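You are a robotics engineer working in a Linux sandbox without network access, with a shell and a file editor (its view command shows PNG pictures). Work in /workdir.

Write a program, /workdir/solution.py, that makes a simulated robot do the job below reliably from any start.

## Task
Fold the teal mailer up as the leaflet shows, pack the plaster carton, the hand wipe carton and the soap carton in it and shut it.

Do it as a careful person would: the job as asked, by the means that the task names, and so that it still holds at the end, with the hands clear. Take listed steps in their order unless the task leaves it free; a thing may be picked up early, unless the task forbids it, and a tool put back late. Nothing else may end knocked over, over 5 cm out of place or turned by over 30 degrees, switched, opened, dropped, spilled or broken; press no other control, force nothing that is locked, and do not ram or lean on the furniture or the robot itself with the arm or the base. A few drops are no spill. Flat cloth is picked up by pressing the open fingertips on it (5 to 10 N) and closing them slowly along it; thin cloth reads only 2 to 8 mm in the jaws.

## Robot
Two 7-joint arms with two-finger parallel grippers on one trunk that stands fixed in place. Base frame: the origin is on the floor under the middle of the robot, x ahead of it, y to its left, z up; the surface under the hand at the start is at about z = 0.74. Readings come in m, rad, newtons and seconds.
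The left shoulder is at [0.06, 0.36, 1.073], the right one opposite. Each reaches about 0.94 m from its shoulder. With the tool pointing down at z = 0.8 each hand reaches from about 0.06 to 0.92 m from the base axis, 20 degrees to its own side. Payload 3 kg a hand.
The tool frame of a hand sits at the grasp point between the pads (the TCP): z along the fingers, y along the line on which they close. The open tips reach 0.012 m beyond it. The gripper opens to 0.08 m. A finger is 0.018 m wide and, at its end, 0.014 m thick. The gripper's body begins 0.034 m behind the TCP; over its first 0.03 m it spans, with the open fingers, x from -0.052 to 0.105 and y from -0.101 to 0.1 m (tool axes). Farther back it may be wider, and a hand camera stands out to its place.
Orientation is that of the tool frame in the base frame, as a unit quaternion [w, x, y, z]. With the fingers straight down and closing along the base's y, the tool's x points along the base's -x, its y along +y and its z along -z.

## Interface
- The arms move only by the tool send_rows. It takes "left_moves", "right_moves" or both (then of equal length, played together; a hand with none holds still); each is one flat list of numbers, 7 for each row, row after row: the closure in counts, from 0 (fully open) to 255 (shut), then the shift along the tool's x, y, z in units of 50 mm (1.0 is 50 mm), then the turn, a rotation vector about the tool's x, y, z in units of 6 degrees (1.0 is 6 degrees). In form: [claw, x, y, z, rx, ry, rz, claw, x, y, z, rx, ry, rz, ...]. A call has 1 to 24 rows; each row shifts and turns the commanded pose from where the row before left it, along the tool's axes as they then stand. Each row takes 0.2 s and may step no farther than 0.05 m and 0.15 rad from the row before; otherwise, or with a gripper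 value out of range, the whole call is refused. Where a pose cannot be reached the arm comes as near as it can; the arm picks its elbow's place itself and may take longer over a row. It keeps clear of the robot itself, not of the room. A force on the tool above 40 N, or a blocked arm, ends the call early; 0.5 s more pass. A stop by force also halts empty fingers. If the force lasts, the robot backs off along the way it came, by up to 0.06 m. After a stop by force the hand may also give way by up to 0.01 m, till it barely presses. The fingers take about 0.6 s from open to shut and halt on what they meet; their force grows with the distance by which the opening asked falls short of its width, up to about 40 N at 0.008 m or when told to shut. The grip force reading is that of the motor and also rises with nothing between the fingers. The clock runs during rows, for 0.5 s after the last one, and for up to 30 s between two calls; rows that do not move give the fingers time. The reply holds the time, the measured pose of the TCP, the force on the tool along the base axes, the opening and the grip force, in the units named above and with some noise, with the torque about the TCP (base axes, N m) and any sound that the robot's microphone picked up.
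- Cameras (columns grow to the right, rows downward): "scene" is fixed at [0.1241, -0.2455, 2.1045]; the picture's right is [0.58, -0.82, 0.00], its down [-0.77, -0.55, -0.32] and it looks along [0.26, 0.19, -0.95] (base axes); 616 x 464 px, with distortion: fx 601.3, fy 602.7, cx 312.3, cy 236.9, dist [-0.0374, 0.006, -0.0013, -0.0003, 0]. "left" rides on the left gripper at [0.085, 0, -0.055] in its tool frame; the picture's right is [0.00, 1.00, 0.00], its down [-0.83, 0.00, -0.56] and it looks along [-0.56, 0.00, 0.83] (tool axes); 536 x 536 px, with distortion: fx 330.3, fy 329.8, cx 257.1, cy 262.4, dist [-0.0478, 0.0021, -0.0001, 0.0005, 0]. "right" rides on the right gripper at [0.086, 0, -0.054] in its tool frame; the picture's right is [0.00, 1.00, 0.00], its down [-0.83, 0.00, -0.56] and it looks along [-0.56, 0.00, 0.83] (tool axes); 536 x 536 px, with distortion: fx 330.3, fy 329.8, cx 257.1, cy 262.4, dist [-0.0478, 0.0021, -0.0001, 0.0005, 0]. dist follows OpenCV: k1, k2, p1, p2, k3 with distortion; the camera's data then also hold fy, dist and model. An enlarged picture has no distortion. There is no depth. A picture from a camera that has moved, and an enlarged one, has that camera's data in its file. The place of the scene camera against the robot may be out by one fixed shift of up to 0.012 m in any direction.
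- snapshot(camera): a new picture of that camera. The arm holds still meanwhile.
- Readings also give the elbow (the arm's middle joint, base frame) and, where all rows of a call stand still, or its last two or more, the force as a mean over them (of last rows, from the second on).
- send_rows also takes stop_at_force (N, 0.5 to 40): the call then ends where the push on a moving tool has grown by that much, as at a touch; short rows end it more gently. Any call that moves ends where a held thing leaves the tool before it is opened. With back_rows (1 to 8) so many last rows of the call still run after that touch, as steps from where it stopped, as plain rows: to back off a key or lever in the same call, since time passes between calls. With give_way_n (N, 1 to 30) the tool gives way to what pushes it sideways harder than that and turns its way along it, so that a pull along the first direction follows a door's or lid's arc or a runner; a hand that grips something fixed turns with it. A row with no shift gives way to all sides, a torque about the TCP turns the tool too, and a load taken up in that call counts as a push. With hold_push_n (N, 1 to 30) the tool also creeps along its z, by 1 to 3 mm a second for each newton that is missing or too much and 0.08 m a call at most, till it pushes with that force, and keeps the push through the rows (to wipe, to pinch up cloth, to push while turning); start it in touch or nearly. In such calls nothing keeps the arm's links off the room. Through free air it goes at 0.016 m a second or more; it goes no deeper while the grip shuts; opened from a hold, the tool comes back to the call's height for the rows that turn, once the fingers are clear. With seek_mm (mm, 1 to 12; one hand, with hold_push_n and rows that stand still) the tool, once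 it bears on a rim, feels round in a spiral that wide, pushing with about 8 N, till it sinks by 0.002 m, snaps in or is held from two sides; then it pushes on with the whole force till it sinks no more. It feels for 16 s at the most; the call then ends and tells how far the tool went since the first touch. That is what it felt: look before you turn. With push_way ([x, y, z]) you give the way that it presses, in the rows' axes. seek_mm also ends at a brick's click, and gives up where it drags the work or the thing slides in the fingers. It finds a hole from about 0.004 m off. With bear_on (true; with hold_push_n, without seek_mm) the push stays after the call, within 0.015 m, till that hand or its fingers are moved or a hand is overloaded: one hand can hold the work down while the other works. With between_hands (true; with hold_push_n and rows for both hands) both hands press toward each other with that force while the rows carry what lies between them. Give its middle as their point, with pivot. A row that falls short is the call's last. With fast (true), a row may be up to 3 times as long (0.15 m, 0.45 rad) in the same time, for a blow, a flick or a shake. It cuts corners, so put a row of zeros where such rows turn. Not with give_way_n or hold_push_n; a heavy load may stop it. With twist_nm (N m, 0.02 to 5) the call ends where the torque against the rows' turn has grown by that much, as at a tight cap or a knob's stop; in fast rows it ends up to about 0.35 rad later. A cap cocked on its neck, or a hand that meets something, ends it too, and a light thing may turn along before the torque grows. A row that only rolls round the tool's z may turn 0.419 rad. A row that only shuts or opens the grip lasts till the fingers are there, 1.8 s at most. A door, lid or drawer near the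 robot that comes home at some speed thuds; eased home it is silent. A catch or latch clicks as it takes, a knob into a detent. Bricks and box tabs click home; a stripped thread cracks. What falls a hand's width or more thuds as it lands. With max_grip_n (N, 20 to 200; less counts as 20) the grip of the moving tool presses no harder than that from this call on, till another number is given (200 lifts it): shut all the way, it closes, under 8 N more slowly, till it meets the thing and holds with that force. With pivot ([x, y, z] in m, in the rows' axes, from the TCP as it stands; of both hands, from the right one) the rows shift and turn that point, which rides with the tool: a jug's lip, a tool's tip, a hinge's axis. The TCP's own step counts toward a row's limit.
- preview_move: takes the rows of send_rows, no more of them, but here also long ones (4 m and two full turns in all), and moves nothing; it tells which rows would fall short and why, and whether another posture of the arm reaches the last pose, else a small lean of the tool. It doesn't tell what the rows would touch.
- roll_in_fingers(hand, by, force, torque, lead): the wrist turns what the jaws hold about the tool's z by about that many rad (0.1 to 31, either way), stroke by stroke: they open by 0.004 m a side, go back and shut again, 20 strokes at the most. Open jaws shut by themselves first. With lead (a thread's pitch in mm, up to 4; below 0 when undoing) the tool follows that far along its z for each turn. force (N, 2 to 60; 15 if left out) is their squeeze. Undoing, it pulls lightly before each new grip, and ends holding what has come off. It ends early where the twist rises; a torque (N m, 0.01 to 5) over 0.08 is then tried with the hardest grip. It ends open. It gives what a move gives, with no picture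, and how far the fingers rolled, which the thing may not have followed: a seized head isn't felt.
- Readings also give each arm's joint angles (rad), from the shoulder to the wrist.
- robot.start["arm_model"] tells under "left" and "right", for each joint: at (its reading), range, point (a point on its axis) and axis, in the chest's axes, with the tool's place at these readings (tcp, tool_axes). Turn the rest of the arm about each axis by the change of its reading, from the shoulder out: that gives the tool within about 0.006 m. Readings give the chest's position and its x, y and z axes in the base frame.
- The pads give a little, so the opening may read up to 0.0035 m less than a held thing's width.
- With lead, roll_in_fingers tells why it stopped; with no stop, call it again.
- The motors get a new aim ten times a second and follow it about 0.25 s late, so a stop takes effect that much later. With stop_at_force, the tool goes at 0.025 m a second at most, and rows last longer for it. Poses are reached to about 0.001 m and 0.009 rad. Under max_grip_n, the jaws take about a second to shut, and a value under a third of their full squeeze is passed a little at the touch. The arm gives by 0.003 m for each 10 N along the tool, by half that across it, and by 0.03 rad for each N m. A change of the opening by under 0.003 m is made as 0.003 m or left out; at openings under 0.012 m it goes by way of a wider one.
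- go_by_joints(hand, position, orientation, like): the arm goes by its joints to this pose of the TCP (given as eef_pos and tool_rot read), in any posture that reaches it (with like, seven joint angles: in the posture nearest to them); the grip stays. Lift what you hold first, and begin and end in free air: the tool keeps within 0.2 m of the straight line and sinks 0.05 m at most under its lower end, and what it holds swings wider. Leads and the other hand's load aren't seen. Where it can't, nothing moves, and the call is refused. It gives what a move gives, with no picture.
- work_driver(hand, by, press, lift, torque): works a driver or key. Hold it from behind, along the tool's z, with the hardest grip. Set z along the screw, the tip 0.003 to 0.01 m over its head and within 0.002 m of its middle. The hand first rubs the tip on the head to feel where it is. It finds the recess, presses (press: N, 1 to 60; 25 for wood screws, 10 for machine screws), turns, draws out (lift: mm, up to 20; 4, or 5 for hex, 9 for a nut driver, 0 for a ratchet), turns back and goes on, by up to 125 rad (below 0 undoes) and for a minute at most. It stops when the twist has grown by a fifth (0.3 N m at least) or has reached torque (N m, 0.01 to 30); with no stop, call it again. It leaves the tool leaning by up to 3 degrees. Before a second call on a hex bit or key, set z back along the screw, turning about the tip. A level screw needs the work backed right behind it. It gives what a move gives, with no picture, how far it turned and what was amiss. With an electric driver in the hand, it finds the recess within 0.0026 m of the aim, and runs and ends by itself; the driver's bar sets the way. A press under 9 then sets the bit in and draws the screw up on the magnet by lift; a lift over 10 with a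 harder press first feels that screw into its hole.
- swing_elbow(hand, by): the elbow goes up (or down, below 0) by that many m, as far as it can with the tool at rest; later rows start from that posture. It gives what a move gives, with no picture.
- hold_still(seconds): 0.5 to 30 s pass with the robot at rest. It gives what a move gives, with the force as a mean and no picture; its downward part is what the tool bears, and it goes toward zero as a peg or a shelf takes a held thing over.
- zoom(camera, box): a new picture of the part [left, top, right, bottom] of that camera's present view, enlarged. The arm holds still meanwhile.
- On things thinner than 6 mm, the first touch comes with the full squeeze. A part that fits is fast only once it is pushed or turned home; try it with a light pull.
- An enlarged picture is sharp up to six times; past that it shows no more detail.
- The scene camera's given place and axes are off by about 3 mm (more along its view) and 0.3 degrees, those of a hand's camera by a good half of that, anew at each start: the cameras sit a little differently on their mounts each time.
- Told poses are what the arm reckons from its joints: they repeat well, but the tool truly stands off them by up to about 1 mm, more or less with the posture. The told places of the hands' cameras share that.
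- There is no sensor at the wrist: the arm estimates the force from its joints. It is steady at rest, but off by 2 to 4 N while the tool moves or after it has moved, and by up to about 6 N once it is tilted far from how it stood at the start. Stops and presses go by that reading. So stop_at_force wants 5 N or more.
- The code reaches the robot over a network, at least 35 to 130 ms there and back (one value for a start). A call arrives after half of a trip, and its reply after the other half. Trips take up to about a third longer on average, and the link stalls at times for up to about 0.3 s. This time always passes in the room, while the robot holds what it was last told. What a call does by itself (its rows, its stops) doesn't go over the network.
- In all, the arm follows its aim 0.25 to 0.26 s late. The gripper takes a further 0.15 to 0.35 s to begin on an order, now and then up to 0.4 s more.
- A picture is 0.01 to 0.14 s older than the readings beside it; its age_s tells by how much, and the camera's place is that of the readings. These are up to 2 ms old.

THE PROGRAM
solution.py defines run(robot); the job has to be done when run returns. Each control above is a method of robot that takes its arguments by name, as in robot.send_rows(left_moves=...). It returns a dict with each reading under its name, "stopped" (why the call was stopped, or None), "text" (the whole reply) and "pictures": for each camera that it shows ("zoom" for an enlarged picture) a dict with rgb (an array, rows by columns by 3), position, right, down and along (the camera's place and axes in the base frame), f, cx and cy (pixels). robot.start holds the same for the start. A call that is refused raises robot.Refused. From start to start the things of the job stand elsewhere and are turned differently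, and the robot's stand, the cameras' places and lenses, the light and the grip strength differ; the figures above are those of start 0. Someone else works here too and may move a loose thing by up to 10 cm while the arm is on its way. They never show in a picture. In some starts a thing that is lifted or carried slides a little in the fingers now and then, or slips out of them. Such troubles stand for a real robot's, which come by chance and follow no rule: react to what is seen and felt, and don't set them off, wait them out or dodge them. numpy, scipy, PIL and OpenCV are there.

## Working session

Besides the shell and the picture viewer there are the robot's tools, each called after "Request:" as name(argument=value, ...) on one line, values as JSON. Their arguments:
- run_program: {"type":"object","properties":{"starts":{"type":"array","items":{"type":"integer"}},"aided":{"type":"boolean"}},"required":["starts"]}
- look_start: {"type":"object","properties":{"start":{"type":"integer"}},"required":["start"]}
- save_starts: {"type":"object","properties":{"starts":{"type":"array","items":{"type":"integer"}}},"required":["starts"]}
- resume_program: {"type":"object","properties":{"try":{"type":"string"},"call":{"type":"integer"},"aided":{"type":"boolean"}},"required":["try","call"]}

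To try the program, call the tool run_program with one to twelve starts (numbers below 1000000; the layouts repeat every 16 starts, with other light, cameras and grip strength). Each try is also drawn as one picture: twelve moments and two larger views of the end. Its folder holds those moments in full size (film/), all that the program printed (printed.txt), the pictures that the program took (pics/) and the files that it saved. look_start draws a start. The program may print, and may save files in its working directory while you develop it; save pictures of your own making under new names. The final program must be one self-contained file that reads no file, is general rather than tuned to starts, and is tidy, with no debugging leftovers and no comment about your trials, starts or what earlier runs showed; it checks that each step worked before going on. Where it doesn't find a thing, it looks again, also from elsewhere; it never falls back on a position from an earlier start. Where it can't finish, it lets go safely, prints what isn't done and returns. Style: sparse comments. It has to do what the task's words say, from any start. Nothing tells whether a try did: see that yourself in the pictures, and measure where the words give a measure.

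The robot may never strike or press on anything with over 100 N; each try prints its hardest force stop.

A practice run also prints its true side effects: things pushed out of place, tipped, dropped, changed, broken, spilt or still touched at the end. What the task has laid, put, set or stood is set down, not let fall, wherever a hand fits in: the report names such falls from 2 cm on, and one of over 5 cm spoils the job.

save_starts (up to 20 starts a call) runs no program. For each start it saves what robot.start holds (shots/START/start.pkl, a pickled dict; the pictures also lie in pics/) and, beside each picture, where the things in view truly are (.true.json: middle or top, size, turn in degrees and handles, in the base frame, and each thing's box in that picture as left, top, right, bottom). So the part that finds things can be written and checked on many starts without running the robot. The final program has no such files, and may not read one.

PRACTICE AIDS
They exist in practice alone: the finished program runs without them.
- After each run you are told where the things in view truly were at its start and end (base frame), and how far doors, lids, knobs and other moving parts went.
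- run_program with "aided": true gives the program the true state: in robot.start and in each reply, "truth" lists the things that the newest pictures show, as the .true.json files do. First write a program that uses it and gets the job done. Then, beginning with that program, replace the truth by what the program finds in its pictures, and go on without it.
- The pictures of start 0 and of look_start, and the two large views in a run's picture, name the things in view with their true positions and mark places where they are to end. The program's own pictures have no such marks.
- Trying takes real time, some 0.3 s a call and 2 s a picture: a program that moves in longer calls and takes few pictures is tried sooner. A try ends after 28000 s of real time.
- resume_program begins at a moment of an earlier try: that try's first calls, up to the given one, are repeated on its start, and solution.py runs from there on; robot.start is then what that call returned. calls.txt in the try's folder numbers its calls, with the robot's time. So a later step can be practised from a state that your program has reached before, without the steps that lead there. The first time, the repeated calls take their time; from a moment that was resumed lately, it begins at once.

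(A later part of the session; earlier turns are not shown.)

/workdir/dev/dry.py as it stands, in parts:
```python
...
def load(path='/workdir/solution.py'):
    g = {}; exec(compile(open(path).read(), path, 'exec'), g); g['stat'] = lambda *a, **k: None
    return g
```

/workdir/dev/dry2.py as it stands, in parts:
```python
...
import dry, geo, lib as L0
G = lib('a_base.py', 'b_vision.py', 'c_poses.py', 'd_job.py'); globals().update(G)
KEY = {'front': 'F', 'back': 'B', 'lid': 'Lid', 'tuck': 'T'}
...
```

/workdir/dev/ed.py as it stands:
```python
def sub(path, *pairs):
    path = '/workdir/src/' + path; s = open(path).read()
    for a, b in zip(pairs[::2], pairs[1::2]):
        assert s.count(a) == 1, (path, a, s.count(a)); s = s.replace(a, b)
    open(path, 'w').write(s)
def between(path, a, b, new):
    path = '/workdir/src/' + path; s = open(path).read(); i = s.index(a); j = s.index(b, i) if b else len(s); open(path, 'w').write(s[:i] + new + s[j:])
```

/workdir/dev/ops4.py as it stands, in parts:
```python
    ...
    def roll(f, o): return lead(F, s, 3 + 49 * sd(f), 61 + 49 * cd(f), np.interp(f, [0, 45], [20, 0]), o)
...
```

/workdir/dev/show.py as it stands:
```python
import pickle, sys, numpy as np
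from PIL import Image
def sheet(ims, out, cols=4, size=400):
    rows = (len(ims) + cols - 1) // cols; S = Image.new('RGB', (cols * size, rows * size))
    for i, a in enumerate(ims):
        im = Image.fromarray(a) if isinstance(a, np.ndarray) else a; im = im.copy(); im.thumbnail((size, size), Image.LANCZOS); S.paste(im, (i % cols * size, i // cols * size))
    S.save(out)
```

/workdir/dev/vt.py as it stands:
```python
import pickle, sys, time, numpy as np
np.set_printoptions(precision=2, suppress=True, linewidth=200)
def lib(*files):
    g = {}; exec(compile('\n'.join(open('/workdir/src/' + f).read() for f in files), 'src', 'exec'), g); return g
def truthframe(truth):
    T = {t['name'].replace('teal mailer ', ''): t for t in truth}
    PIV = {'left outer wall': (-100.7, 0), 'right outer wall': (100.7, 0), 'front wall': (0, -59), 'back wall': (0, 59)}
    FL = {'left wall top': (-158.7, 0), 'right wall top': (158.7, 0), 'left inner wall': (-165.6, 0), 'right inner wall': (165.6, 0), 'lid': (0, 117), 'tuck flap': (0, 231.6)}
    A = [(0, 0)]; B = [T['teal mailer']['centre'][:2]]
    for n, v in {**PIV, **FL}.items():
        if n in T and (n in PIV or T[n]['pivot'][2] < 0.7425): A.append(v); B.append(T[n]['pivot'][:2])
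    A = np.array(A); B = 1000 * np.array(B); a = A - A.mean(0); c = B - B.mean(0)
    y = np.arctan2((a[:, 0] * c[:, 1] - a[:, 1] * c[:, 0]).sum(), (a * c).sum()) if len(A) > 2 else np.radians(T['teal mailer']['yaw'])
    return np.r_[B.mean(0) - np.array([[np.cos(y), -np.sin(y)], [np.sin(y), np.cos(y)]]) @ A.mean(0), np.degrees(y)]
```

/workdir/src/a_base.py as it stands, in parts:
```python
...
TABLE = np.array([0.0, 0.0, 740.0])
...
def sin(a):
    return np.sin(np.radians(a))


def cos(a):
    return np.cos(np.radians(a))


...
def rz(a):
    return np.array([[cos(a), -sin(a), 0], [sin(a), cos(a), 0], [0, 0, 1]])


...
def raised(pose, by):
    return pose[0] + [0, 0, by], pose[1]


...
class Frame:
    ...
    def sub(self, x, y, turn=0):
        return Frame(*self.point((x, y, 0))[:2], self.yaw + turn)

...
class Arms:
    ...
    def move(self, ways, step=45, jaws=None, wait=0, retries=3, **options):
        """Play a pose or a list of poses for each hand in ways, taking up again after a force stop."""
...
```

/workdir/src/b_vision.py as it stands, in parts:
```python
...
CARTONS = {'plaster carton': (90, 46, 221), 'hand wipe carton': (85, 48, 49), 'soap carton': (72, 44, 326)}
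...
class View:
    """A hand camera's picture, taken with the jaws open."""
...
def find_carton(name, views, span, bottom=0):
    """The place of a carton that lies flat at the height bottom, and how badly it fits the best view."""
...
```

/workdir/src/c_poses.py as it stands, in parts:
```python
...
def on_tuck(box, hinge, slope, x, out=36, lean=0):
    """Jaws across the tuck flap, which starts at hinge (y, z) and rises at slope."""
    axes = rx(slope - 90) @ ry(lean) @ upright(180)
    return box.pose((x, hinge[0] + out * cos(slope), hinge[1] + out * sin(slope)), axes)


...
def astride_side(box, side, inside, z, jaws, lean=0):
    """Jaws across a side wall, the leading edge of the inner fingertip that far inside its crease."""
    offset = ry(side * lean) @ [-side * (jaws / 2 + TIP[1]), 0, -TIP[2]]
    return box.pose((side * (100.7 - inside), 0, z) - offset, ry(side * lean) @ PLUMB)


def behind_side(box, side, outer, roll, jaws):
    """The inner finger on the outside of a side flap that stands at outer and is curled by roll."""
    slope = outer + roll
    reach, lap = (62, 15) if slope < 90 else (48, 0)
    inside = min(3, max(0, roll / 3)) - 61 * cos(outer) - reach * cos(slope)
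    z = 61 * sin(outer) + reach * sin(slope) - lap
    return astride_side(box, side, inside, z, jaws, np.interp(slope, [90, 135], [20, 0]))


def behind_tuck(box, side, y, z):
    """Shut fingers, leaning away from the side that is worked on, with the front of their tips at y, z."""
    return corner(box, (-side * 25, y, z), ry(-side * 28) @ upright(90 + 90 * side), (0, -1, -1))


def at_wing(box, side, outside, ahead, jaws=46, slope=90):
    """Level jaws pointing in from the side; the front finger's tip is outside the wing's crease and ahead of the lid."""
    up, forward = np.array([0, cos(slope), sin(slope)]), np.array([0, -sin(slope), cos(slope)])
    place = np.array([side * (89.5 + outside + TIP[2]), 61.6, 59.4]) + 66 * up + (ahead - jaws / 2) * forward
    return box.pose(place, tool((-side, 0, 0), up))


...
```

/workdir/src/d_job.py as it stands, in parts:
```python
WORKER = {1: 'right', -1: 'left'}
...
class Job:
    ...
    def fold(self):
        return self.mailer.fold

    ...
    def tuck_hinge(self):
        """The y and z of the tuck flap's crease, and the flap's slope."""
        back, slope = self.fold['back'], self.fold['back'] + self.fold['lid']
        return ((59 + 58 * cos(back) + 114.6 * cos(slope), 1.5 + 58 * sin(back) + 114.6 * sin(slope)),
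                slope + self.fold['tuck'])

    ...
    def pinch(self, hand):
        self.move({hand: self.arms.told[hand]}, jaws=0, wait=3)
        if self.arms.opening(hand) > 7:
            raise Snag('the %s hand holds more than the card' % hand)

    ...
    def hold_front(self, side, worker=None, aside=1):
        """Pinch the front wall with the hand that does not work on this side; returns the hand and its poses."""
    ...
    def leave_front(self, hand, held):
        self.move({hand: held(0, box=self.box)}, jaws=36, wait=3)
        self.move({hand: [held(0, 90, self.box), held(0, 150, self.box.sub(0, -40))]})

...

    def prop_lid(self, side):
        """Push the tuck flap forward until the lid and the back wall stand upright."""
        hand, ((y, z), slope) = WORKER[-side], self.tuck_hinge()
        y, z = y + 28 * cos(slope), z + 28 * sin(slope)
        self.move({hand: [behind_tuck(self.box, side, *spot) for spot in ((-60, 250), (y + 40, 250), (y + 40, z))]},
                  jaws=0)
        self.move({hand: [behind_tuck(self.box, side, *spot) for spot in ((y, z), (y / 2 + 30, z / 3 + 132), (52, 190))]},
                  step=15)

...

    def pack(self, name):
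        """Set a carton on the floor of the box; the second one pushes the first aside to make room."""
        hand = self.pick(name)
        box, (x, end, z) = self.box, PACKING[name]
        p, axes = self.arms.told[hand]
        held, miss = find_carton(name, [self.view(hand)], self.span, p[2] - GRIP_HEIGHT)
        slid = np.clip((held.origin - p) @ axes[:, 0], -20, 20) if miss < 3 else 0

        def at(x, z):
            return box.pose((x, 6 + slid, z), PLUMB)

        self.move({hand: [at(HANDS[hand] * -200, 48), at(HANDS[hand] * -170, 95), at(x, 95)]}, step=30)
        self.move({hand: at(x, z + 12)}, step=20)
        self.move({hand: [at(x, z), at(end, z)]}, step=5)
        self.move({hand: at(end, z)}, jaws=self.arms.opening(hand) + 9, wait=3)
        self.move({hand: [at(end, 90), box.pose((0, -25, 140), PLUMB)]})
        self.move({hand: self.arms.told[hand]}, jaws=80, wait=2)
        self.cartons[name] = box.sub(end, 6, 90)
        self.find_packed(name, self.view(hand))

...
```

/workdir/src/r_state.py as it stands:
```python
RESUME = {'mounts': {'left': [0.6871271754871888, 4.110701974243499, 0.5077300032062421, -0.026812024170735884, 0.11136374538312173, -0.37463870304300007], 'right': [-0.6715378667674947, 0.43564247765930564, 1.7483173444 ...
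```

```bash
cd /workdir && for r in 055 056 057 058 061; do echo "== $r"; cut -c1-210 runs/${r}_start13/printed.txt | head -23; done
```

```text
== 055
up r[123.   0. 115.] e0.6 F[ 1. -1. -1.] o0 F=77 B=80 Lid=-22 T=44 rfe=88 rbe=88 ro=85 rt=5 ri=4 rw=1 M[-1. -0.  3.] -0 t1
85 r[86.  0. 78.] e0.4 F[1. 1. 1.] o46 F=78 B=80 Lid=-23 T=44 rfe=94 rbe=91 ro=89 rt=63 ri=28 rw=1 M[-1. -1.  3.] -0 t1
44 r[85.  0. 57.] e1.2 F[-1.  0.  2.] o46 F=78 B=80 Lid=-22 T=43 rfe=95 rbe=93 ro=90 rt=58 ri=65 rw=1 M[-1. -0.  3.] -0 t1
34 r[85.  0. 47.] e1.2 F[-2.  0.  1.] o46 F=78 B=80 Lid=-21 T=43 rfe=91 rbe=89 ro=89 rt=55 ri=78 rw=1 M[-0.  1.  3.] 1 t1
24 r[86.  1. 37.] e1.0 F[-1. -0.  1.] o46 F=78 B=80 Lid=-21 T=43 rfe=89 rbe=89 ro=88 rt=54 ri=88 rw=1 M[2. 2. 2.] 1 t1
30 r[91.  0. 37.] e0.7 F[-3.  0. -1.] o31 F=78 B=80 Lid=-21 T=43 rfe=89 rbe=89 ro=89 rt=49 ri=102 rw=1 M[4. 2. 3.] 1 t1
18 r[95. -0. 37.] e0.4 F[-0. -1. -1.] o21 F=79 B=80 Lid=-21 T=43 rfe=89 rbe=89 ro=90 rt=49 ri=113 rw=1 M[3. 2. 3.] 1 t1
16 r[95.  1. 33.] e5.5 F[-1. -2. 10.] o19 F=80 B=81 Lid=-20 T=42 rfe=90 rbe=89 ro=90 rt=52 ri=114 rw=1 M[2. 3. 2.] 1 t0
12 r[95.  2. 30.] e6.4 F[-0. -2. 13.] o19 F=81 B=81 Lid=-20 T=42 rfe=90 rbe=89 ro=90 rt=53 ri=113 rw=1 M[2. 4. 2.] 1 t0
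9 r[96.  2. 30.] e9.1 F[-0. -4. 20.] o19 F=81 B=81 Lid=-20 T=42 rfe=89 rbe=89 ro=90 rt=55 ri=112 rw=1 M[2. 4. 2.] 1 t0
shut r[99.  2. 30.] e9.0 F[ 5. -2. 18.] o9 F=82 B=82 Lid=-21 T=42 rfe=90 rbe=90 ro=90 rt=58 ri=121 rw=1 M[1. 5. 2.] 1 t0
open r[98.  3. 30.] e9.6 F[-1. -1.  1.] o22 F=82 B=82 Lid=-22 T=42 rfe=90 rbe=90 ro=90 rt=53 ri=117 rw=1 M[1. 5. 2.] 1 t0
away r[ 98.   0. 122.] e0.5 F[-0. -1. -2.] o22 F=82 B=81 Lid=-24 T=44 rfe=82 rbe=81 ro=55 rt=31 ri=71 rw=1 M[-1.  1.  3.] -0 t1
end l[-46. 120. 194.] e0.2 F[1. 0. 0.] o2 r[ 98.   0. 122.] e0.5 F[-0. -1. -2.] o22 F=82 B=81 Lid=-24 T=44 rfe=82 rbe=81 ro=55 rt=31 ri=71 rw=1 M[-1.  1.  3.] -0 t1
== 056
start l[-47. 119. 194.] e0.0 F[ 0. -0.  1.] o2 r[92. -3. 36.] e0.0 F[-0. -1. -1.] o21 F=79 B=80 Lid=-21 T=43 rfe=89 rbe=89 ro=90 rt=49 ri=113 rw=1 M[-0.  0.  3.] 0 t1
5 l[-46. 113. 196.] e0.8 F[-0.  1. -0.] o2 r[92. -3. 36.] e0.3 F[-1. -1. -1.] o20 F=80 B=80 Lid=-21 T=47 rfe=90 rbe=89 ro=90 rt=50 ri=113 rw=1 M[-1.  0.  4.] 0 t1
10 l[-47. 108. 196.] e0.3 F[2. 0. 2.] o2 r[92. -3. 36.] e0.5 F[-1. -1. -1.] o19 F=80 B=81 Lid=-21 T=51 rfe=90 rbe=89 ro=90 rt=51 ri=114 rw=1 M[-1.  1.  4.] 0 t2
14 l[-46. 105. 196.] e0.9 F[-0.  1.  1.] o2 r[92. -3. 36.] e0.5 F[-1. -1. -2.] o18 F=81 B=81 Lid=-20 T=54 rfe=90 rbe=90 ro=90 rt=52 ri=114 rw=1 M[-1.  1.  4.] 0 t2
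STOPPED t=245 row 3 (right hand): the held thing left the tool; the commanded pose 
press r[92. -2. 34.] e0.0 F[-1. -1. -2.] o18 F=81 B=81 Lid=-19 T=54 rfe=90 rbe=90 ro=90 rt=52 ri=116 rw=1 M[-2.  2.  3.] 0 t1
28 r[88. -2. 30.] e5.1 F[ 3. -1. 10.] o28 F=82 B=82 Lid=-17 T=53 rfe=91 rbe=91 ro=91 rt=54 ri=108 rw=1 M[-5.  3.  2.] -1 t1
14 r[93. -2. 30.] e4.7 F[-2. -0. 11.] o15 F=82 B=82 Lid=-18 T=53 rfe=90 rbe=90 ro=90 rt=59 ri=113 rw=1 M[-2.  2.  2.] -1 t0
28 r[88. -2. 30.] e5.8 F[ 4.  1. 10.] o28 F=82 B=82 Lid=-18 T=53 rfe=91 rbe=91 ro=91 rt=60 ri=103 rw=1 M[-6.  4.  2.] -1 t1
14 r[92. -2. 29.] e5.6 F[-5.  1. 10.] o14 F=82 B=82 Lid=-18 T=53 rfe=90 rbe=90 ro=90 rt=63 ri=110 rw=1 M[-4.  3.  2.] -1 t0
28 r[88. -2. 29.] e6.4 F[ 5.  1. 12.] o28 F=82 B=83 Lid=-18 T=53 rfe=91 rbe=91 ro=91 rt=65 ri=98 rw=1 M[-6.  4.  2.] -1 t1
14 r[92. -2. 29.] e5.8 F[-5.  2. 10.] o15 F=83 B=83 Lid=-19 T=53 rfe=90 rbe=89 ro=89 rt=72 ri=101 rw=1 M[-3.  3.  2.] -1 t0
dwell r[92. -2. 29.] e5.7 F[-4.  2. 10.] o15 F=83 B=83 Lid=-19 T=53 rfe=89 rbe=89 ro=89 rt=72 ri=101 rw=1 M[-3.  3.  2.] -1 t0
shut r[95. -2. 29.] e5.9 F[-2.  2. 10.] o9 F=83 B=83 Lid=-20 T=53 rfe=90 rbe=90 ro=90 rt=69 ri=111 rw=1 M[-3.  3.  2.] 0 t0
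== 057
open r[94. -4. 29.] e3.5 F[3. 1. 9.] o24 F=83 B=83 Lid=-19 T=53 rfe=90 lbe=-1 rbe=90 ro=90 rt=69 ri=108 rw=1 M[-4. -0.  3.] -0 t1
lifted r[93. -5. 35.] e6.2 F[-2.  1. -2.] o24 F=83 B=83 Lid=-21 T=54 rfe=89 lbe=-1 rbe=89 ro=89 rt=61 ri=100 rw=1 M[1. 1. 3.] 1 t1
26 r[92. -4. 27.] e6.4 F[ 3. -6. 28.] o25 F=83 B=83 Lid=-19 T=52 rfe=89 lbe=-1 rbe=89 ro=89 rt=82 ri=80 rw=1 M[1. 1. 2.] 1 t0
14 r[94. -3. 28.] e6.8 F[-2. -7. 30.] o19 F=83 B=83 Lid=-19 T=52 rfe=89 lbe=-1 rbe=89 ro=89 rt=81 ri=86 rw=1 M[1. 2. 2.] 1 t0
26 r[93. -3. 28.] e7.0 F[ 6. -5. 28.] o27 F=83 B=84 Lid=-19 T=52 rfe=90 lbe=-1 rbe=90 ro=90 rt=81 ri=87 rw=1 M[0. 3. 2.] 1 t0
14 r[94. -3. 27.] e6.6 F[-5. -3. 24.] o19 F=84 B=84 Lid=-19 T=52 rfe=89 lbe=-1 rbe=89 ro=89 rt=82 ri=86 rw=1 M[0. 3. 2.] 1 t0
26 r[93. -3. 27.] e6.8 F[ 5. -4. 28.] o26 F=84 B=84 Lid=-19 T=52 rfe=90 lbe=-1 rbe=89 ro=89 rt=82 ri=86 rw=1 M[0. 3. 2.] -0 t0
14 r[94. -3. 28.] e7.0 F[-5. -1. 26.] o19 F=84 B=84 Lid=-19 T=52 rfe=89 lbe=-1 rbe=89 ro=89 rt=82 ri=85 rw=1 M[0. 3. 2.] 1 t0
shut r[94. -3. 28.] e7.6 F[-9. -1. 26.] o19 F=84 B=84 Lid=-19 T=52 rfe=89 lbe=-1 rbe=89 ro=89 rt=82 ri=86 rw=1 M[0. 3. 2.] 1 t0
open r[93. -3. 28.] e5.2 F[ 3. -1. 22.] o24 F=84 B=84 Lid=-19 T=52 rfe=89 lbe=-1 rbe=89 ro=89 rt=82 ri=86 rw=1 M[0. 3. 2.] 1 t0
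away r[ 93.  -5. 104.] e5.4 F[-0. -0. -2.] o24 F=83 B=86 Lid=-22 T=53 rfe=81 lbe=-1 rbe=83 ro=50 rt=47 ri=66 rw=1 M[-1.  3.  2.] -0 t0
== 058
open r[98. -3. 30.] e5.7 F[-1.  0.  0.] o14 F=83 B=83 Lid=-20 T=53 rfe=90 lbe=-1 rbe=90 ro=90 rt=68 ri=108 rw=1 M[0. 1. 2.] -0 t1
2 r[98. -3. 29.] e6.6 F[-3.  1. 14.] o14 F=83 B=83 Lid=-19 T=53 rfe=90 lbe=-1 rbe=90 ro=90 rt=70 ri=106 rw=1 M[0. 0. 2.] -0 t0
4 r[98. -3. 29.] e8.6 F[-2. -1. 19.] o14 F=83 B=83 Lid=-19 T=52 rfe=90 lbe=-1 rbe=90 ro=90 rt=70 ri=106 rw=1 M[0. 0. 2.] -0 t0
6 r[98. -3. 29.] e10.6 F[-2. -3. 23.] o14 F=83 B=83 Lid=-19 T=52 rfe=90 lbe=-1 rbe=90 ro=90 rt=70 ri=106 rw=1 M[0. 0. 2.] -0 t0
8 r[98. -3. 29.] e12.5 F[-1. -5. 29.] o14 F=83 B=83 Lid=-19 T=52 rfe=90 lbe=-1 rbe=90 ro=90 rt=70 ri=106 rw=1 M[0. 1. 2.] -0 t0
STOPPED t=274 row 1 (right hand): the force on the tool passed its limit at 40 N (t
shut r[98. -2. 29.] e12.7 F[ 5. -8. 31.] o9 F=83 B=83 Lid=-19 T=52 rfe=90 lbe=-1 rbe=90 ro=90 rt=71 ri=109 rw=1 M[0. 1. 2.] -0 t0
  NOTE heard: click, click
open r[97. -2. 27.] e9.6 F[ 2. -4. 22.] o26 F=84 B=84 Lid=-20 T=53 rfe=90 lbe=-1 rbe=90 ro=90 rt=81 ri=99 rw=1 M[0. 1. 2.] -0 t0
away r[ 98.  -4. 105.] e0.6 F[ 0.  0. -2.] o26 F=87 B=87 Lid=-24 T=53 rfe=90 lbe=-1 rbe=90 ro=90 rt=83 ri=97 rw=1 M[0. 5. 2.] -0 t0
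== 061
shut l[-98.  -0.  32.] e2.3 F[3. 0. 5.] o9 F=88 B=90 Lid=-27 rfe=90 rbe=90 lt=68 li=112 ro=90 rt=82 ri=97 M[-1.  0.  1.] -0 t0
press l[-98.  -0.  32.] e8.7 F[-1. -4. 22.] o9  M[-1.  0.  1.] -0 t0
open l[-98.   0.  29.] e8.3 F[-1. -5. 21.] o26 lt=74 li=99 M[-1.  0.  1.] -0 t0
shut l[-99.  -1.  30.] e0.7 F[ 3. -1.  1.] o9 lt=70 li=110 M[-2.  0.  1.] -0 t0
press l[-99.  -1.  30.] e6.4 F[-1. -5. 16.] o9  M[-2.  0.  1.] -0 t0
open l[-98.  -0.  29.] e8.6 F[-3. -7. 20.] o26  M[-1.  0.  1.] -0 t0
shut l[-99.  -0.  30.] e0.6 F[ 2. -2.  1.] o9  M[-2.  0.  2.] 1 t0
press l[-99.  -0.  30.] e6.7 F[-4. -6. 18.] o9  M[-2.  0.  1.] -0 t0
  NOTE heard: click, click
open l[-99.   0.  27.] e6.5 F[ 1. -3. 15.] o26 lt=88 li=93 M[-2.  0.  1.] -0 t0
away l[-100.   -0.  122.] e0.9 F[ 1. -0.  0.] o26  M[-1. -1.  2.] -0 t1
  sw 66 [-0.7  1.5  1.1  1.7  0.6  0.8  1.4] 70 [-1.   1.2  1.1  2.4 -1.6  0.7 -0.2]
(29, 24) l[-132.   96.  121.] e0.9 F[-0.  4. -0.] o46 F=91 B=91 lo=90 lw=6 M[-1.  0.  6.] -0 t5
(2, 33) l[-108.   89.  126.] e4.6 F[-10.   4.   4.] o46 Lid=-2 lw=18 M[3. 3. 7.] -2 t4
(-27, 30) l[-82.  93. 125.] e7.8 F[-16.   6.   5.] o46 Lid=10 lw=23 M[10.  7.  7.] -6 t3
crack l[-76.  91. 126.] e7.5 F[-14.   6.   4.] o21 F=89 lw=31 M[12.  7.  6.] -9 t2
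off l[-172.   85.  126.] e0.8 F[1. 2. 2.] o46 Lid=2 lw=15 M[ 0. -1.  5.] -0 t3
  sw 47 [-0.3  0.9  0.9  2.2 -1.3  0.3 -0. ] 70 [-1.1  1.5  1.2  1.9  0.4  0.9  1.1]
(29, 24) r[132.  68. 130.] e1.3 F[ 5.  4. -4.] o45 F=91 Lid=11 T=39 lw=12 rw=10 M[ 1. -1.  6.] -1 t5
(2, 33) r[105.  58. 131.] e1.1 F[ 6.  2. -5.] o45 Lid=4 rw=79 M[-1.  1.  7.] 1 t4
(-27, 30) r[ 75.  60. 131.] e1.5 F[ 6.  0. -4.] o46 F=90 Lid=-5 rw=134 M[-3.  2.  3.] 1 t2
crack r[ 69.  58. 131.] e0.8 F[ 6.  0. -5.] o22 B=90 rw=148 M[-2.  2.  2.] 1 t1
off r[172.  55. 132.] e1.5 F[ 3.  2. -5.] o46 rw=86 M[-1.  1.  3.] 0 t1
```

```bash
cd /workdir && for s in 0 5; do grep -E "hold_tuck|roll_side" runs/071_start$s/moves.txt | head -14 | cut -d' ' -f1,3- | cut -c1-150; done
```

```text
239 hold_tuck:1020 l[-46 163 240] e4.0 F[-1  0  2] o60 r[251  -1  95] e2.4 F[0 1 1] o0  M[0 0] 0 t0
240 hold_tuck:1021 l[-47 156 175] e3.1 F[-1  0  3] o60 r[251  -1  95] e2.3 F[0 1 1] o0  M[0 0] 0 t0
241 hold_tuck:1022 l[-47 156 175] e2.9 F[-1  0  3] o3 r[251  -1  95] e2.3 F[0 1 1] o0 T=39 B=70 M[-1 -8] -0 t0
242 hold_tuck:1024 l[-47  74 203] e3.5 F[-1  2  1] o3 r[251  -1  95] e2.1 F[0 0 1] o0 T=42 L=-23 B=80 M[ -3 -40] -0 t4
243 roll_side:1036 r[123  -1 115] e1.0 F[2 0 0] o0 ri=4 rt=12 rbe=87 ro=79 rfe=87 M[ -3 -40] -0 t3
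244 roll_side:1038 r[ 79   0 108] e1.4 F[3 0 1] o0 ri=13 rt=33 rbe=94 ro=91 L=-20 rfe=95 M[ -5 -41] -1 t2
245 roll_side:1039 r[101  -1 108] e1.5 F[1 0 2] o46 T=40 ri=11 rt=39 rbe=90 rfe=90 F=82 M[ -4 -40] -1 t2
246 roll_side:1040 r[88 -1 79] e1.7 F[1 1 4] o46 rbe=96 rt=67 ri=24 rfe=94 M[ -6 -40] -1 t2
247 roll_side:1045 r[86 -2 37] e2.0 F[ 0 -3  4] o46 rbe=89 ri=77 ro=88 T=35 rfe=89 L=-12 M[ -2 -27] 1 t0
248 roll_side:1046 r[86 -1 32] e2.5 F[-1 -4  6] o46 ri=81 M[ -1 -26] 1 t1
249 roll_side:1047 r[98 -1 30] e1.9 F[-2 -1  3] o9 ro=90 ri=115 rt=64 T=33 B=82 M[  1 -23] 1 t0
250 roll_side:1050 r[97 -1 30] e6.8 F[-2 -7 19] o9  M[  1 -23] 1 t0
251 roll_side:1051 r[96 -1 30] e9.8 F[-4 -8 23] o26 ri=103 rt=66 M[  0 -23] 1 t0
252 roll_side:1054 r[98 -1 31] e1.8 F[-2 -1  1] o26 ri=106 rt=64 M[  1 -23] 2 t0
218 hold_tuck:1020 l[-49 166 241] e1.3 F[-1 -1  1] o60 r[249   0  94] e0.3 F[ 4 -1  1] o0  M[0 0] 0 t0
219 hold_tuck:1021 l[-49 158 175] e1.5 F[-2  1  0] o60 r[249   0  94] e0.6 F[ 1 -1 -1] o0  M[0 0] 0 t0
220 hold_tuck:1022 l[-49 158 175] e1.2 F[-1  0 -1] o2 r[249   0  94] e0.4 F[ 1 -1 -1] o0 T=38 B=70 M[ 0 -6] 0 t0
221 hold_tuck:1024 l[-49  75 205] e0.8 F[ 1  2 -2] o2 r[249   0  94] e0.7 F[ 4 -2  0] o0 T=42 L=-23 B=79 M[ -1 -39] 0 t4
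222 roll_side:1036 r[123   1 115] e0.7 F[4 0 0] o0 ri=4 rt=10 rbe=87 ro=81 rfe=88 M[ -1 -38] 0 t3
223 roll_side:1038 r[ 79   1 106] e2.1 F[ 7 -2  2] o0 ri=14 T=41 rt=36 rbe=95 ro=91 L=-20 rfe=99 M[ -4 -38] -1 t2
224 roll_side:1039 r[101   1 107] e0.9 F[1 0 3] o46 ri=11 rt=45 rbe=89 ro=88 rfe=89 M[ -1 -37] 0 t2
225 roll_side:1040 r[87  1 78] e1.1 F[0 1 5] o46 rbe=95 rt=68 ri=24 ro=90 rw=21 M[ -4 -38] -0 t2
226 roll_side:1045 r[86  0 37] e1.5 F[ 1 -4  5] o46 rbe=89 ri=78 ro=88 rt=65 T=36 rw=4 L=-13 M[ -1 -27] 1 t1
227 roll_side:1046 r[85  0 32] e2.1 F[ 1 -4  9] o46 ri=84 L=-11 M[ -1 -27] 2 t2
228 roll_side:1047 r[97  0 30] e1.4 F[ 1 -3  4] o9 ro=90 ri=118 rt=61 T=34 B=82 rw=-0 M[  0 -22] 1 t0
229 roll_side:1050 r[97  0 30] e6.6 F[  4 -10  22] o9 L=-12 M[  0 -22] 1 t0
230 roll_side:1051 r[96  0 29] e9.3 F[ 3 -8 25] o26 ri=104 rt=66 M[ -1 -22] 1 t1
231 roll_side:1054 r[97  0 30] e1.5 F[ 0 -3  4] o26 ri=106 rt=62 rw=2 M[  1 -22] 2 t0
```

```bash
cd /workdir && python3 - <<'EOF'
import sys; sys.path.insert(0, 'dev')
from ed import *
between('c_poses.py', 'def behind_side(', 'def at_wing(', '''def behind_side(box, side, outer, roll, jaws):
    """The inner finger on the outside of a side flap that stands at outer and is curled by roll."""
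    slope = outer + roll
    reach, lap = (62, 15) if slope < 90 else (48, 0)
    inside = min(3, roll / 3) - 61 * cos(outer) - reach * cos(slope)
    z = 61 * sin(outer) + reach * sin(slope) - lap
    return astride_side(box, side, inside, z, jaws, np.interp(slope, [90, 135], [20, 0]))


def round_curl(box, side, outer):
    """Leaning jaws round a side flap that is curled already, the outer finger on its outer wall."""
    return astride_side(box, side, 38 - 44 * cos(outer), 24.5 + 44 * sin(outer), 32, 30)


''')
between('d_job.py', '    def prop_lid(', '    def pack(', '''    def hold_tuck(self, side, worker):
        """Stand the back wall upright by twisting the tuck flap; its ear would jam the side flap otherwise."""
        hand, box, (hinge, slope) = WORKER[-side], self.box, self.tuck_hinge()

        def held(out=34, hinge=(106, 166), slope=120):
            p, axes = on_tuck(box, hinge, slope, -side * 50, out, -side * 20)
            return p, axes @ rz(90 - 90 * side)

        self.reach({hand: held(100, hinge, slope), WORKER[side]: worker}, jaws={hand: 60, WORKER[side]: 0})
        self.move({hand: held(34, hinge, slope)}, step=20)
        self.pinch(hand)
        self.move({hand: held()}, step=8)
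        return hand, held

    def roll_side(self, side):
        """Curl the side flap over the ears, then lock it."""
        box, hand, outer = self.box.sub(0, -4), WORKER[side], self.fold['outer', side]
        curled, by_tuck = self.fold['top', side] + self.fold['inner', side] > 40, self.fold['back'] < 81
        if curled:
            way = [round_curl(box, side, a) for a in np.linspace(outer - 12, 88, 12)]
        else:
            way = [behind_side(box, side, a, 0, 0) for a in np.linspace(outer - 6, 88, 8)]
            way += [behind_side(box, side, 90, a, 0) for a in (10, 20, 30, 45)]
        ready = way[0][0] + box.axes @ (side * 25, 0, 45), way[0][1]
        holder, held = self.hold_tuck(side, ready) if by_tuck else self.hold_front(side, ready)
        self.move({hand: way}, jaws=32 * curled, step=15)
        if not curled:
            self.move({hand: [behind_side(box, side, 90, 45, width) for width in (12, 24, 36, 46)]}, jaws=46, wait=2)
            self.move({hand: [behind_side(box, side, 90, a, 46) for a in (55, 65, 75, 85)]})
        self.lock_side(box, side)
        if by_tuck:
            self.move({holder: held()}, jaws=60, wait=3)
            self.move({holder: held(100)})
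        else:
            self.leave_front(holder, held)

    def lock_side(self, box, side):
        """Squeeze the curled flap to line its tabs up, and press on it with the palm until they click."""
        hand = WORKER[side]
        wide = self.arms.jaws[hand]

        def astride(jaws, z):
            return astride_side(box, side, 13 + 0.83 * jaws, z, jaws)

        self.move({hand: astride(wide, 24)}, step=6, retries=0)
        self.move({hand: astride(wide, 18)}, step=3)
        self.move({hand: [astride(width, 18) for width in np.linspace(wide, 9, 5)[1:]]}, jaws=0, wait=3)
        self.arms.clicked = False
        for _ in range(8):
            self.move({hand: astride(9, 17)}, jaws=0, step=4, wait=5, max_grip_n=20)
            self.move({hand: astride(9, 8)}, step=1.2)
            self.move({hand: astride(9, 7)}, jaws=26, step=0.2, max_grip_n=200)
            if self.arms.clicked:
                self.fold.update({'front': 88, 'back': 88, ('outer', side): 90, ('top', side): 85, ('inner', side): 95,
                                  ('front ear', side): 90, ('back ear', side): 90})
                break
            self.move({hand: astride(9, 17)}, step=4)
        else:
            self.move({hand: astride(70, 24)}, jaws=76, step=12)
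            self.fold.update({('outer', side): 50, ('top', side): 43, ('inner', side): 70})
        self.move({hand: raised(self.arms.told[hand], 100)})

''')
EOF
src/mk.sh a_base.py b_vision.py c_poses.py d_job.py r_state.py z_dev.py; python3 dev/dry2.py 13 2>&1 | grep -i -E "hold_tuck|error|Trace" | cut -c1-200 | head
```

```text
(no output)
```

Request:
resume_program(try="071_start13", call=185, aided=true)

```text
start 13: the program ran to its end; ended at 596 s after 160 calls; force stops 0; side effects: none; picture: runs/074_start13/film.png
truly, at the start (base frame, m): teal mailer middle [0.502, -0.188, 0.741], turned -4.0 degrees; plaster carton middle [0.44, -0.409, 0.748], turned 51.0 degrees; teal mailer inside top [0.502, -0.184, 0.743], turned -4.0 degrees; hand wipe carton middle [0.551, -0.38, 0.748], turned -34.0 degrees; soap carton middle [0.475, 0.255, 0.748], turned -96.0 degrees; teal mailer front wall middle [0.496, -0.276, 0.741], turned to 0.0 degrees (shut 90.0, open 0.0); teal mailer tuck flap middle [0.519, 0.068, 0.741], turned to -0.0 degrees (shut 90.0, open 0.0); teal mailer left front ear middle [0.373, -0.267, 0.741], turned to -0.0 degrees (shut 90.0, open 0.0); teal mailer lid middle [0.513, -0.014, 0.741], turned to -0.0 degrees (shut 90.0, open 0.0); teal mailer left lid wing middle [0.403, -0.006, 0.741], turned to 0.0 degrees (shut 90.0, open 0.0); teal mailer right front ear middle [0.619, -0.283, 0.741], turned to -0.0 degrees (shut 90.0, open 0.0); teal mailer back wall middle [0.508, -0.1, 0.741], turned to -0.0 degrees (shut 90.0, open 0.0); teal mailer right lid wing middle [0.624, -0.02, 0.741], turned to 0.0 degrees (shut 90.0, open 0.0); teal mailer left back ear middle [0.384, -0.094, 0.741], turned to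 0.0 degrees (shut 90.0, open 0.0); teal mailer left outer wall middle [0.372, -0.18, 0.741], turned to -0.0 degrees (shut 90.0, open 0.0); teal mailer left wall top middle [0.34, -0.178, 0.741], turned to -0.0 degrees (shut 90.0, open 0.0)
truly, at the end (base frame, m): teal mailer middle [0.519, -0.006, 0.741], turned -89.0 degrees; plaster carton middle [0.494, 0.039, 0.78], turned 1.0 degrees; teal mailer inside top [0.523, -0.006, 0.743], turned -89.0 degrees; hand wipe carton middle [0.523, -0.016, 0.751], turned 0.0 degrees; soap carton middle [0.526, -0.049, 0.764], turned 0.0 degrees; teal mailer tuck flap middle [0.616, -0.005, 0.927], turned to 48.9 degrees (shut 90.0, open 0.0); teal mailer left lid wing middle [0.598, 0.106, 0.854], turned to 10.4 degrees (shut 90.0, open 0.0); teal mailer right lid wing middle [0.604, -0.116, 0.853], turned to 0.1 degrees (shut 90.0, open 0.0); teal mailer lid middle [0.602, -0.005, 0.852], turned to -23.9 degrees (shut 90.0, open 0.0); teal mailer right wall top middle [0.52, -0.104, 0.8], turned to 88.1 degrees (shut 90.0, open 0.0); teal mailer left wall top middle [0.517, 0.092, 0.8], turned to 89.4 degrees (shut 90.0, open 0.0); teal mailer left outer wall middle [0.517, 0.095, 0.771], turned to 89.5 degrees (shut 90.0, open 0.0); teal mailer right outer wall middle [0.52, -0.107, 0.771], turned to 89.5 degrees (shut 90.0, open 0.0); teal mailer right inner wall middle [0.52, -0.1, 0.771], turned to 91.2 degrees (shut 90.0, open 0.0); teal mailer left inner wall middle [0.517, 0.088, 0.771], turned to 89.9 degrees (shut 90.0, open 0.0); teal mailer left back ear middle [0.55, 0.092, 0.77], turned to 89.5 degrees (shut 90.0, open 0.0)
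truly, parts that move: teal mailer front wall turns from 90 (shut) to 0 (open) degrees: 0 at the start, 0 to 90.1 on the way, 89.8 at the end; teal mailer tuck flap turns from 90 (shut) to 0 (open) degrees: -0 at the start, -0 to 57 on the way, 48.9 at the end; teal mailer left front ear turns from 90 (shut) to 0 (open) degrees: -0 at the start, -0 to 90 on the way, 89.5 at the end; teal mailer lid turns from 90 (shut) to 0 (open) degrees: -0 at the start, -23.9 to -0 on the way, -23.9 at the end; teal mailer left lid wing turns from 90 (shut) to 0 (open) degrees: 0 at the start, 0 to 10.4 on the way, 10.4 at the end; teal mailer right front ear turns from 90 (shut) to 0 (open) degrees: -0 at the start, -0 to 90.6 on the way, 89.5 at the end; teal mailer back wall turns from 90 (shut) to 0 (open) degrees: -0 at the start, -0 to 89.3 on the way, 89.3 at the end; teal mailer right lid wing turns from 90 (shut) to 0 (open) degrees: 0 at the start, 0 to 0.1 on the way, 0.1 at the end
folding the right wing in: the right hand fell short
folding the right wing in: the right hand fell short
folding the right wing in: the right hand fell short
GAVE UP GiveUp('folding the right wing in')
```

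```bash
cd /workdir && cat runs/074_start13/looks.txt; grep -E "hold_tuck|lock_side" runs/074_start13/moves.txt | cut -d' ' -f1,3- | cut -c1-130 | sed 's/ l\[[^r]*o[0-9]* r/ r/' | head -34; grep -E "pack|reach" runs/074_start13/moves.txt | cut -d' ' -f1,3- | cut -c1-330 | grep -v "^[0-9]* reach" | head -24
```

```text
look@188 t328 (528 -30 -90.0) ro=38
look@208 t366 (525 -30 -90.0) B=88 L=-23 T=49 ro=90 rt=89 ri=91
look@223 t391 (525 -31 -90.0) lo=39
look@243 t429 (524 -31 -89.7) B=88 L=-23 T=49 lo=90 lt=89 li=90
look@268 t456 (519 -29 -89.1) 
look@288 t484 (519 -6 -89.1) 
look@309 t512 (519 -6 -89.1) 
look@321 t539 (519 -6 -89.1) L=-24 T=49 rw=0
look@333 t568 (519 -6 -89.1) L=-24 T=49 rw=0
look@345 t596 (519 -6 -89.1) L=-24 T=49 rw=0
189 hold_tuck:1043 r[247  -3 103] e0.6 F[ 1 -1 -1] o0 B=67 M[0 0] 0 t0
190 hold_tuck:1044 r[247  -4 102] e0.5 F[ 1 -1 -1] o0  M[0 0] 0 t0
191 hold_tuck:1045 r[247  -4 102] e0.5 F[ 1 -1 -1] o0 T=38 B=71 M[-1 -6] 0 t0
192 hold_tuck:1046 r[247  -4 102] e0.6 F[ 1 -1 -2] o0 T=57 L=-20 B=82 M[ -1 -11] 0 t1
196 lock_side:1079 r[86 -4 37] e0.6 F[-2  1  1] o46 ri=52 rt=88 B=84 M[ 0 -8] 0 t0
197 lock_side:1080 r[86 -4 31] e0.8 F[-1  0  2] o46 ri=55 M[ 0 -7] 0 t0
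198 lock_side:1081 r[98 -4 30] e0.6 F[-2  0  0] o9 ro=90 ri=112 rt=68 M[ 1 -6] 0 t0
199 lock_side:1084 r[98 -3 30] e1.1 F[-2  0  1] o9  M[ 0 -6] 1 t0
200 lock_side:1085 r[98 -3 29] e8.9 F[ 1 -4 21] o9 ri=106 rt=75 M[ 0 -6] 0 t0
201 lock_side:1086 r[97 -3 27] e7.6 F[ 0 -2 15] o26 ri=92 rt=89 L=-22 B=86 F=88 M[ 0 -6] 0 t0 | heard: click, click
202 lock_side:1095 r[ 99  -4 118] e1.4 F[ 0  0 -3] o26  M[ 0 -2] 0 t0
231 lock_side:1079 r[ 51 -60  40] e1.5 F[0 0 3] o2 li=40 lt=99 M[1 0] -0 t0
232 lock_side:1080 r[ 51 -60  40] e1.5 F[ 1 -1  3] o2 li=45 M[1 0] -0 t0
233 lock_side:1081 r[ 51 -60  40] e1.1 F[-1 -1  3] o2 li=108 lt=72 M[ 0 -1] 0 t0
234 lock_side:1084 r[ 51 -60  40] e1.1 F[-1 -1  2] o2  M[ 0 -1] 0 t0
235 lock_side:1085 r[ 51 -60  40] e1.1 F[-1  1  2] o2 li=100 lt=80 M[ 0 -1] 0 t0 | heard: click
236 lock_side:1086 r[ 51 -60  40] e1.2 F[-1  0  2] o2 li=90 lt=90 M[ 0 -1] 0 t0
237 lock_side:1095 r[ 51 -60  40] e1.4 F[ 1 -1  3] o2  M[ 0 -1] 0 t0
258 pack:1108 r[-41   6  95] e0.4 F[ 0  0 -2] o44  M[0 0] -0 t0
259 pack:1109 r[-41   6  40] e0.9 F[0 0 2] o44  M[-1 -2] -0 t4
260 pack:1110 r[-42   5  28] e0.9 F[-1  1  1] o44 L=-24 M[-2 -5] 1 t0
261 pack:1111 r[-42   5  28] e0.8 F[ 0  0 -1] o53  M[-2 -5] 1 t0
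262 pack:1112 r[  0 -25 139] e0.7 F[ 0  0 -2] o53  M[-2 -5] 1 t0
263 pack:1113 r[  0 -25 139] e0.7 F[ 1  1 -1] o80  M[-2 -5] 1 t0
278 pack:1108 r[10  6 93] e2.0 F[ 1 -1 -1] o46  M[0 0] 0 t0
279 pack:1109 r[11  6 44] e1.5 F[ 0  0 -1] o46  M[0 0] 0 t0
280 pack:1110 r[-12   8  42] e8.5 F[ 7  0 19] o46  M[-23   0] -0 t0
281 pack:1111 r[-12   8  42] e8.7 F[ 0  0 -1] o55  M[-23   0] 0 t0
282 pack:1112 r[  0 -25 139] e1.4 F[-1  0 -1] o55  M[-23   0] -0 t0
283 pack:1113 r[  0 -25 139] e1.2 F[-1  0 -1] o80  M[-23   0] -0 t0
299 pack:1108 l[38  9 92] e3.2 F[-2  0  0] o43  M[0 0] -0 t0
300 pack:1109 l[38  9 43] e2.7 F[1 1 2] o43  M[0 0] -0 t0
301 pack:1110 l[38  9 38] e4.4 F[-1  0 15] o43  M[0 0] -0 t0
302 pack:1111 l[38  9 38] e4.8 F[-1  0  2] o52  M[0 0] -0 t0
303 pack:1112 l[ -1 -24 138] e2.9 F[1 0 0] o52  M[0 0] 0 t0
304 pack:1113 l[ -1 -24 137] e3.1 F[2 0 0] o80  M[0 0] 0 t0
310 hold_front:989 l[-39 -79 279] e90.3 F[0 0 1] o36 r[209 119 280] e100.4 F[ 4  1 -5] o0  M[0 0] 0 t0 | right hand out of reach, approached as far as the arm can: row 19 (row 19: joint 2, 7 at its end (1 is at the shoulder); short by 0.003 m an
314 hold_front:989 l[-75 -89 274] e97.9 F[-1  0  1] o36 r[250 107 276] e103.1 F[ 2  1 -4] o0  M[0 0] 0 t0 | right hand out of reach, approached as far as the arm can: row 19 (row 19: joint 2, 7 at its end (1 is at the shoulder); short by 0.006 m an
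322 hold_front:989 l[-40 -80 279] e90.3 F[0 1 0] o36 r[209 118 280] e100.7 F[ 4  1 -4] o0  M[0 0] 0 t0 | right hand out of reach, approached as far as the arm can: row 19 (row 19: joint 2, 7 at its end (1 is at the shoulder); short by 0.003 m an
326 hold_front:989 l[-75 -89 273] e97.2 F[0 0 0] o36 r[249 107 277] e103.5 F[ 3  1 -5] o0  M[0 0] 0 t0 | right hand out of reach, approached as far as the arm can: row 19 (row 19: joint 2, 7 at its end (1 is at the shoulder); short by 0.006 m an
334 hold_front:989 l[-40 -79 278] e89.3 F[-1  1  2] o36 r[208 118 281] e101.6 F[ 3  1 -5] o0  M[0 0] 0 t0 | right hand out of reach, approached as far as the arm can: row 19 (row 19: joint 2, 7 at its end (1 is at the shoulder); short by 0.003 m an
338 hold_front:989 l[-76 -89 273] e97.3 F[-2 -1  1] o36 r[250 106 276] e103.6 F[ 4  1 -4] o0  M[0 0] 0 t0 | right hand out of reach, approached as far as the arm can: row 19 (row 19: joint 2, 7 at its end (1 is at the shoulder); short by 0.006 m an
```

View /workdir/runs/074_start13/film.png

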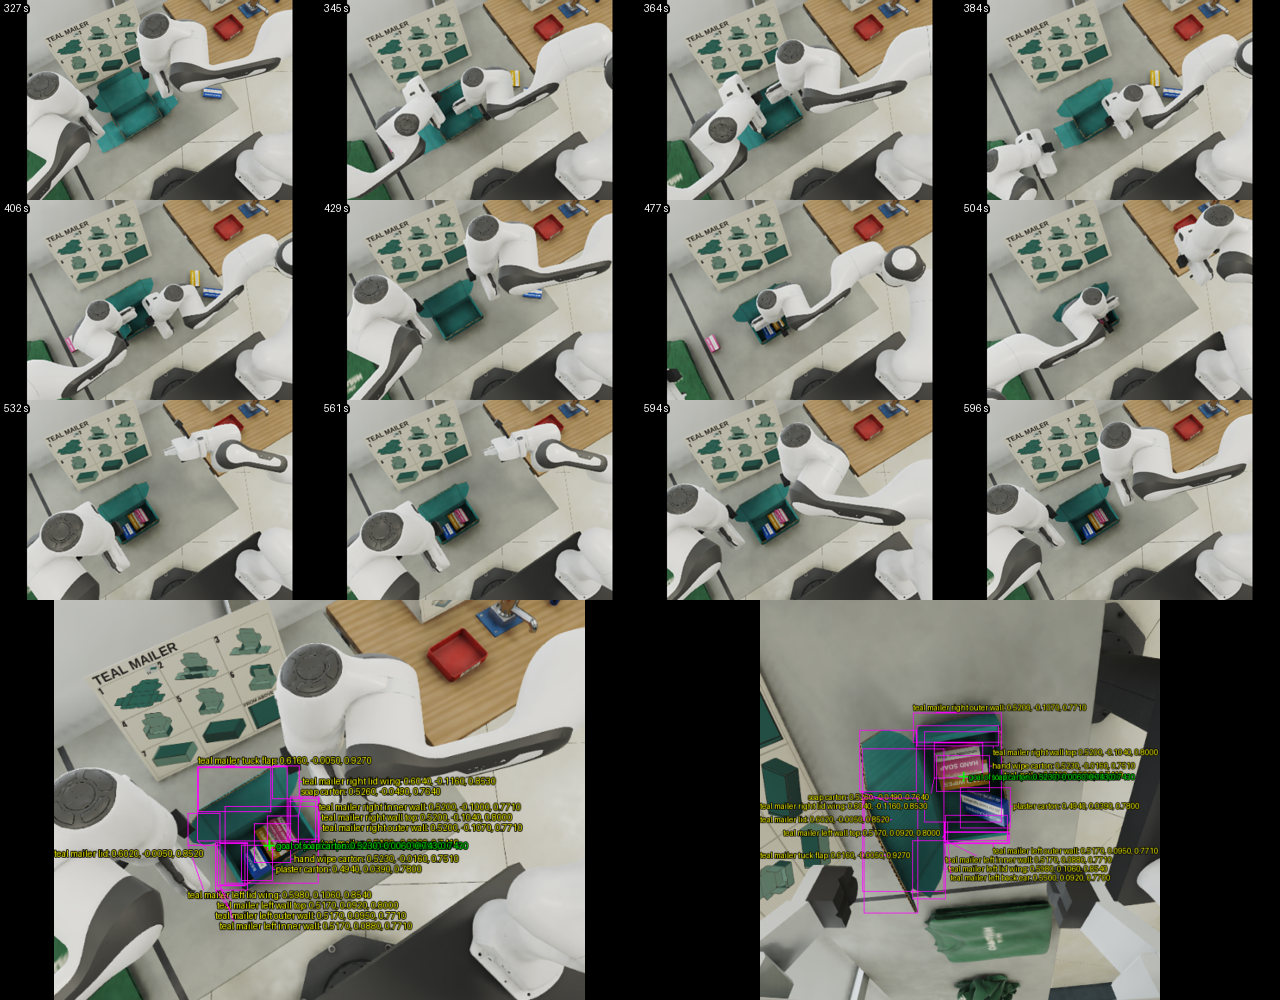

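```bash
cd /workdir && cat > dev/pk.py <<'EOF'
import sys; sys.path.insert(0, '/workdir/dev')
from vt import *
from show import sheet
globals().update(lib('a_base.py', 'b_vision.py', 'c_poses.py'))
L = pickle.load(open('/workdir/runs/%s/log.pkl' % sys.argv[1], 'rb')); lk = L['looks'][-1]; ims = []
for s in L['shots']:
    if int(sys.argv[2]) <= s['n'] <= int(sys.argv[3]) and not any(s['n'] in l['shots'] for l in L['looks']):
        v = View(s['pic'], s['cam'], np.array(lk['mounts'][s['cam']])); ims.append(s['pic']['rgb']); o = ''
        for t in s['truth']:
            if t['name'] in CARTONS and np.linalg.norm(1000 * np.array(t['centre'][:2]) - v.place[:2]) < 130:
                f, m = find_carton(t['name'], [v], lk['span'], 1000 * t['centre'][2] - 748.5)
                o += ' | %s true %s %.0f tilt %s' % (t['name'][:4], 1000 * np.array(t['centre']) - TABLE, t['yaw'], t.get('tilt')) + (' seen %s %.0f miss %.1f' % (f.origin[:2].round(), f.yaw, m) if f else '')
        print(s['n'], s['cam'], v.place.round(), o)
sheet(ims, '/workdir/tmp/pk.png', 4, 300)
EOF
python3 dev/pk.py 074_start13 244 310 | cut -c1-330; grep -E "pick" runs/074_start13/moves.txt | head -6 | cut -c1-150
```

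```text
245 right [ 397. -481.  184.]  | plas true [ 440. -409.    8.] 51 tilt 0 seen [ 463. -375.] 51 miss 10.3
247 right [ 414. -441.  134.]  | plas true [ 440. -409.    8.] 51 tilt 0 seen [ 462. -376.] 52 miss 9.8
249 right [ 412. -442.  143.]  | plas true [ 440. -409.    8.] 51 tilt 0 seen [ 462. -377.] 51 miss 10.2
251 right [ 412. -442.  144.]  | plas true [ 440. -409.    8.] 51 tilt 0 seen [ 462. -377.] 51 miss 10.1
257 right [ 411. -443.  102.]  | plas true [ 438. -409.   37.] 53 tilt 0 seen [ 462. -369.] 55 miss 6.3
264 right [416. -32. 193.]  | plas true [495.  11.  40.] 0 tilt 42 seen [499.  31.] 79 miss 10.3
270 right [ 485. -336.  183.]  | hand true [ 551. -380.    8.] -34 tilt 0 seen [ 553. -380.] 147 miss 2.6
272 right [ 483. -335.  133.]  | hand true [ 551. -380.    8.] -34 tilt 0 seen [ 555. -382.] 148 miss 2.4
277 right [ 485. -337.  101.]  | hand true [ 551. -379.   37.] -33 tilt 0 seen [ 554. -382.] 146 miss 4.3
284 right [411. -31. 193.]  | plas true [494.  39.  40.] 1 tilt 42 seen [497.  58.] 86 miss 9.1 | hand true [523. -16.  11.] 0 tilt 0 seen [518. -15.] -6 miss 9.6
291 left [509. 296. 184.]  | soap true [588. 292.   8.] 0 tilt 0 seen [590. 294.] 0 miss 1.0
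293 left [508. 296. 135.]  | soap true [588. 292.   8.] 0 tilt 0 seen [591. 293.] 0 miss 0.8
298 left [509. 296. 102.]  | soap true [588. 295.  37.] 0 tilt 0 seen [589. 298.] 2 miss 1.9
305 left [413.  -6. 193.]  | plas true [494.  39.  40.] 1 tilt 42 seen [498.  61.] 80 miss 9.9 | hand true [523. -16.  11.] 0 tilt 0 seen [514. -20.] 22 miss 4.5 | soap true [526. -49.  24.] 0 tilt 41 seen [529. -48.] 179 miss 3.2
244 t432 pick:774 l[-399  -73  302] e2.6 F[0 0 2] o80 r[380 -83 130] e0.2 F[ 1 -1 -1] o80  M[0 0] 0 t0
246 t433 pick:783 r[343 -63  80] e0.2 F[ 0  0 -1] o80  M[0 0] 0 t0
248 t434 pick:783 r[345 -64  89] e1.0 F[ 1  0 -2] o80  M[0 0] 0 t0
250 t435 pick:783 r[345 -64  90] e0.7 F[ 0  0 -2] o80  M[0 0] 0 t0
252 t436 pick:783 r[346 -64  90] e0.6 F[-1  1 -2] o80  M[0 0] 0 t0
253 t437 pick:784 r[346 -64  35] e0.7 F[ 0  0 -1] o80  M[0 0] 0 t0
```

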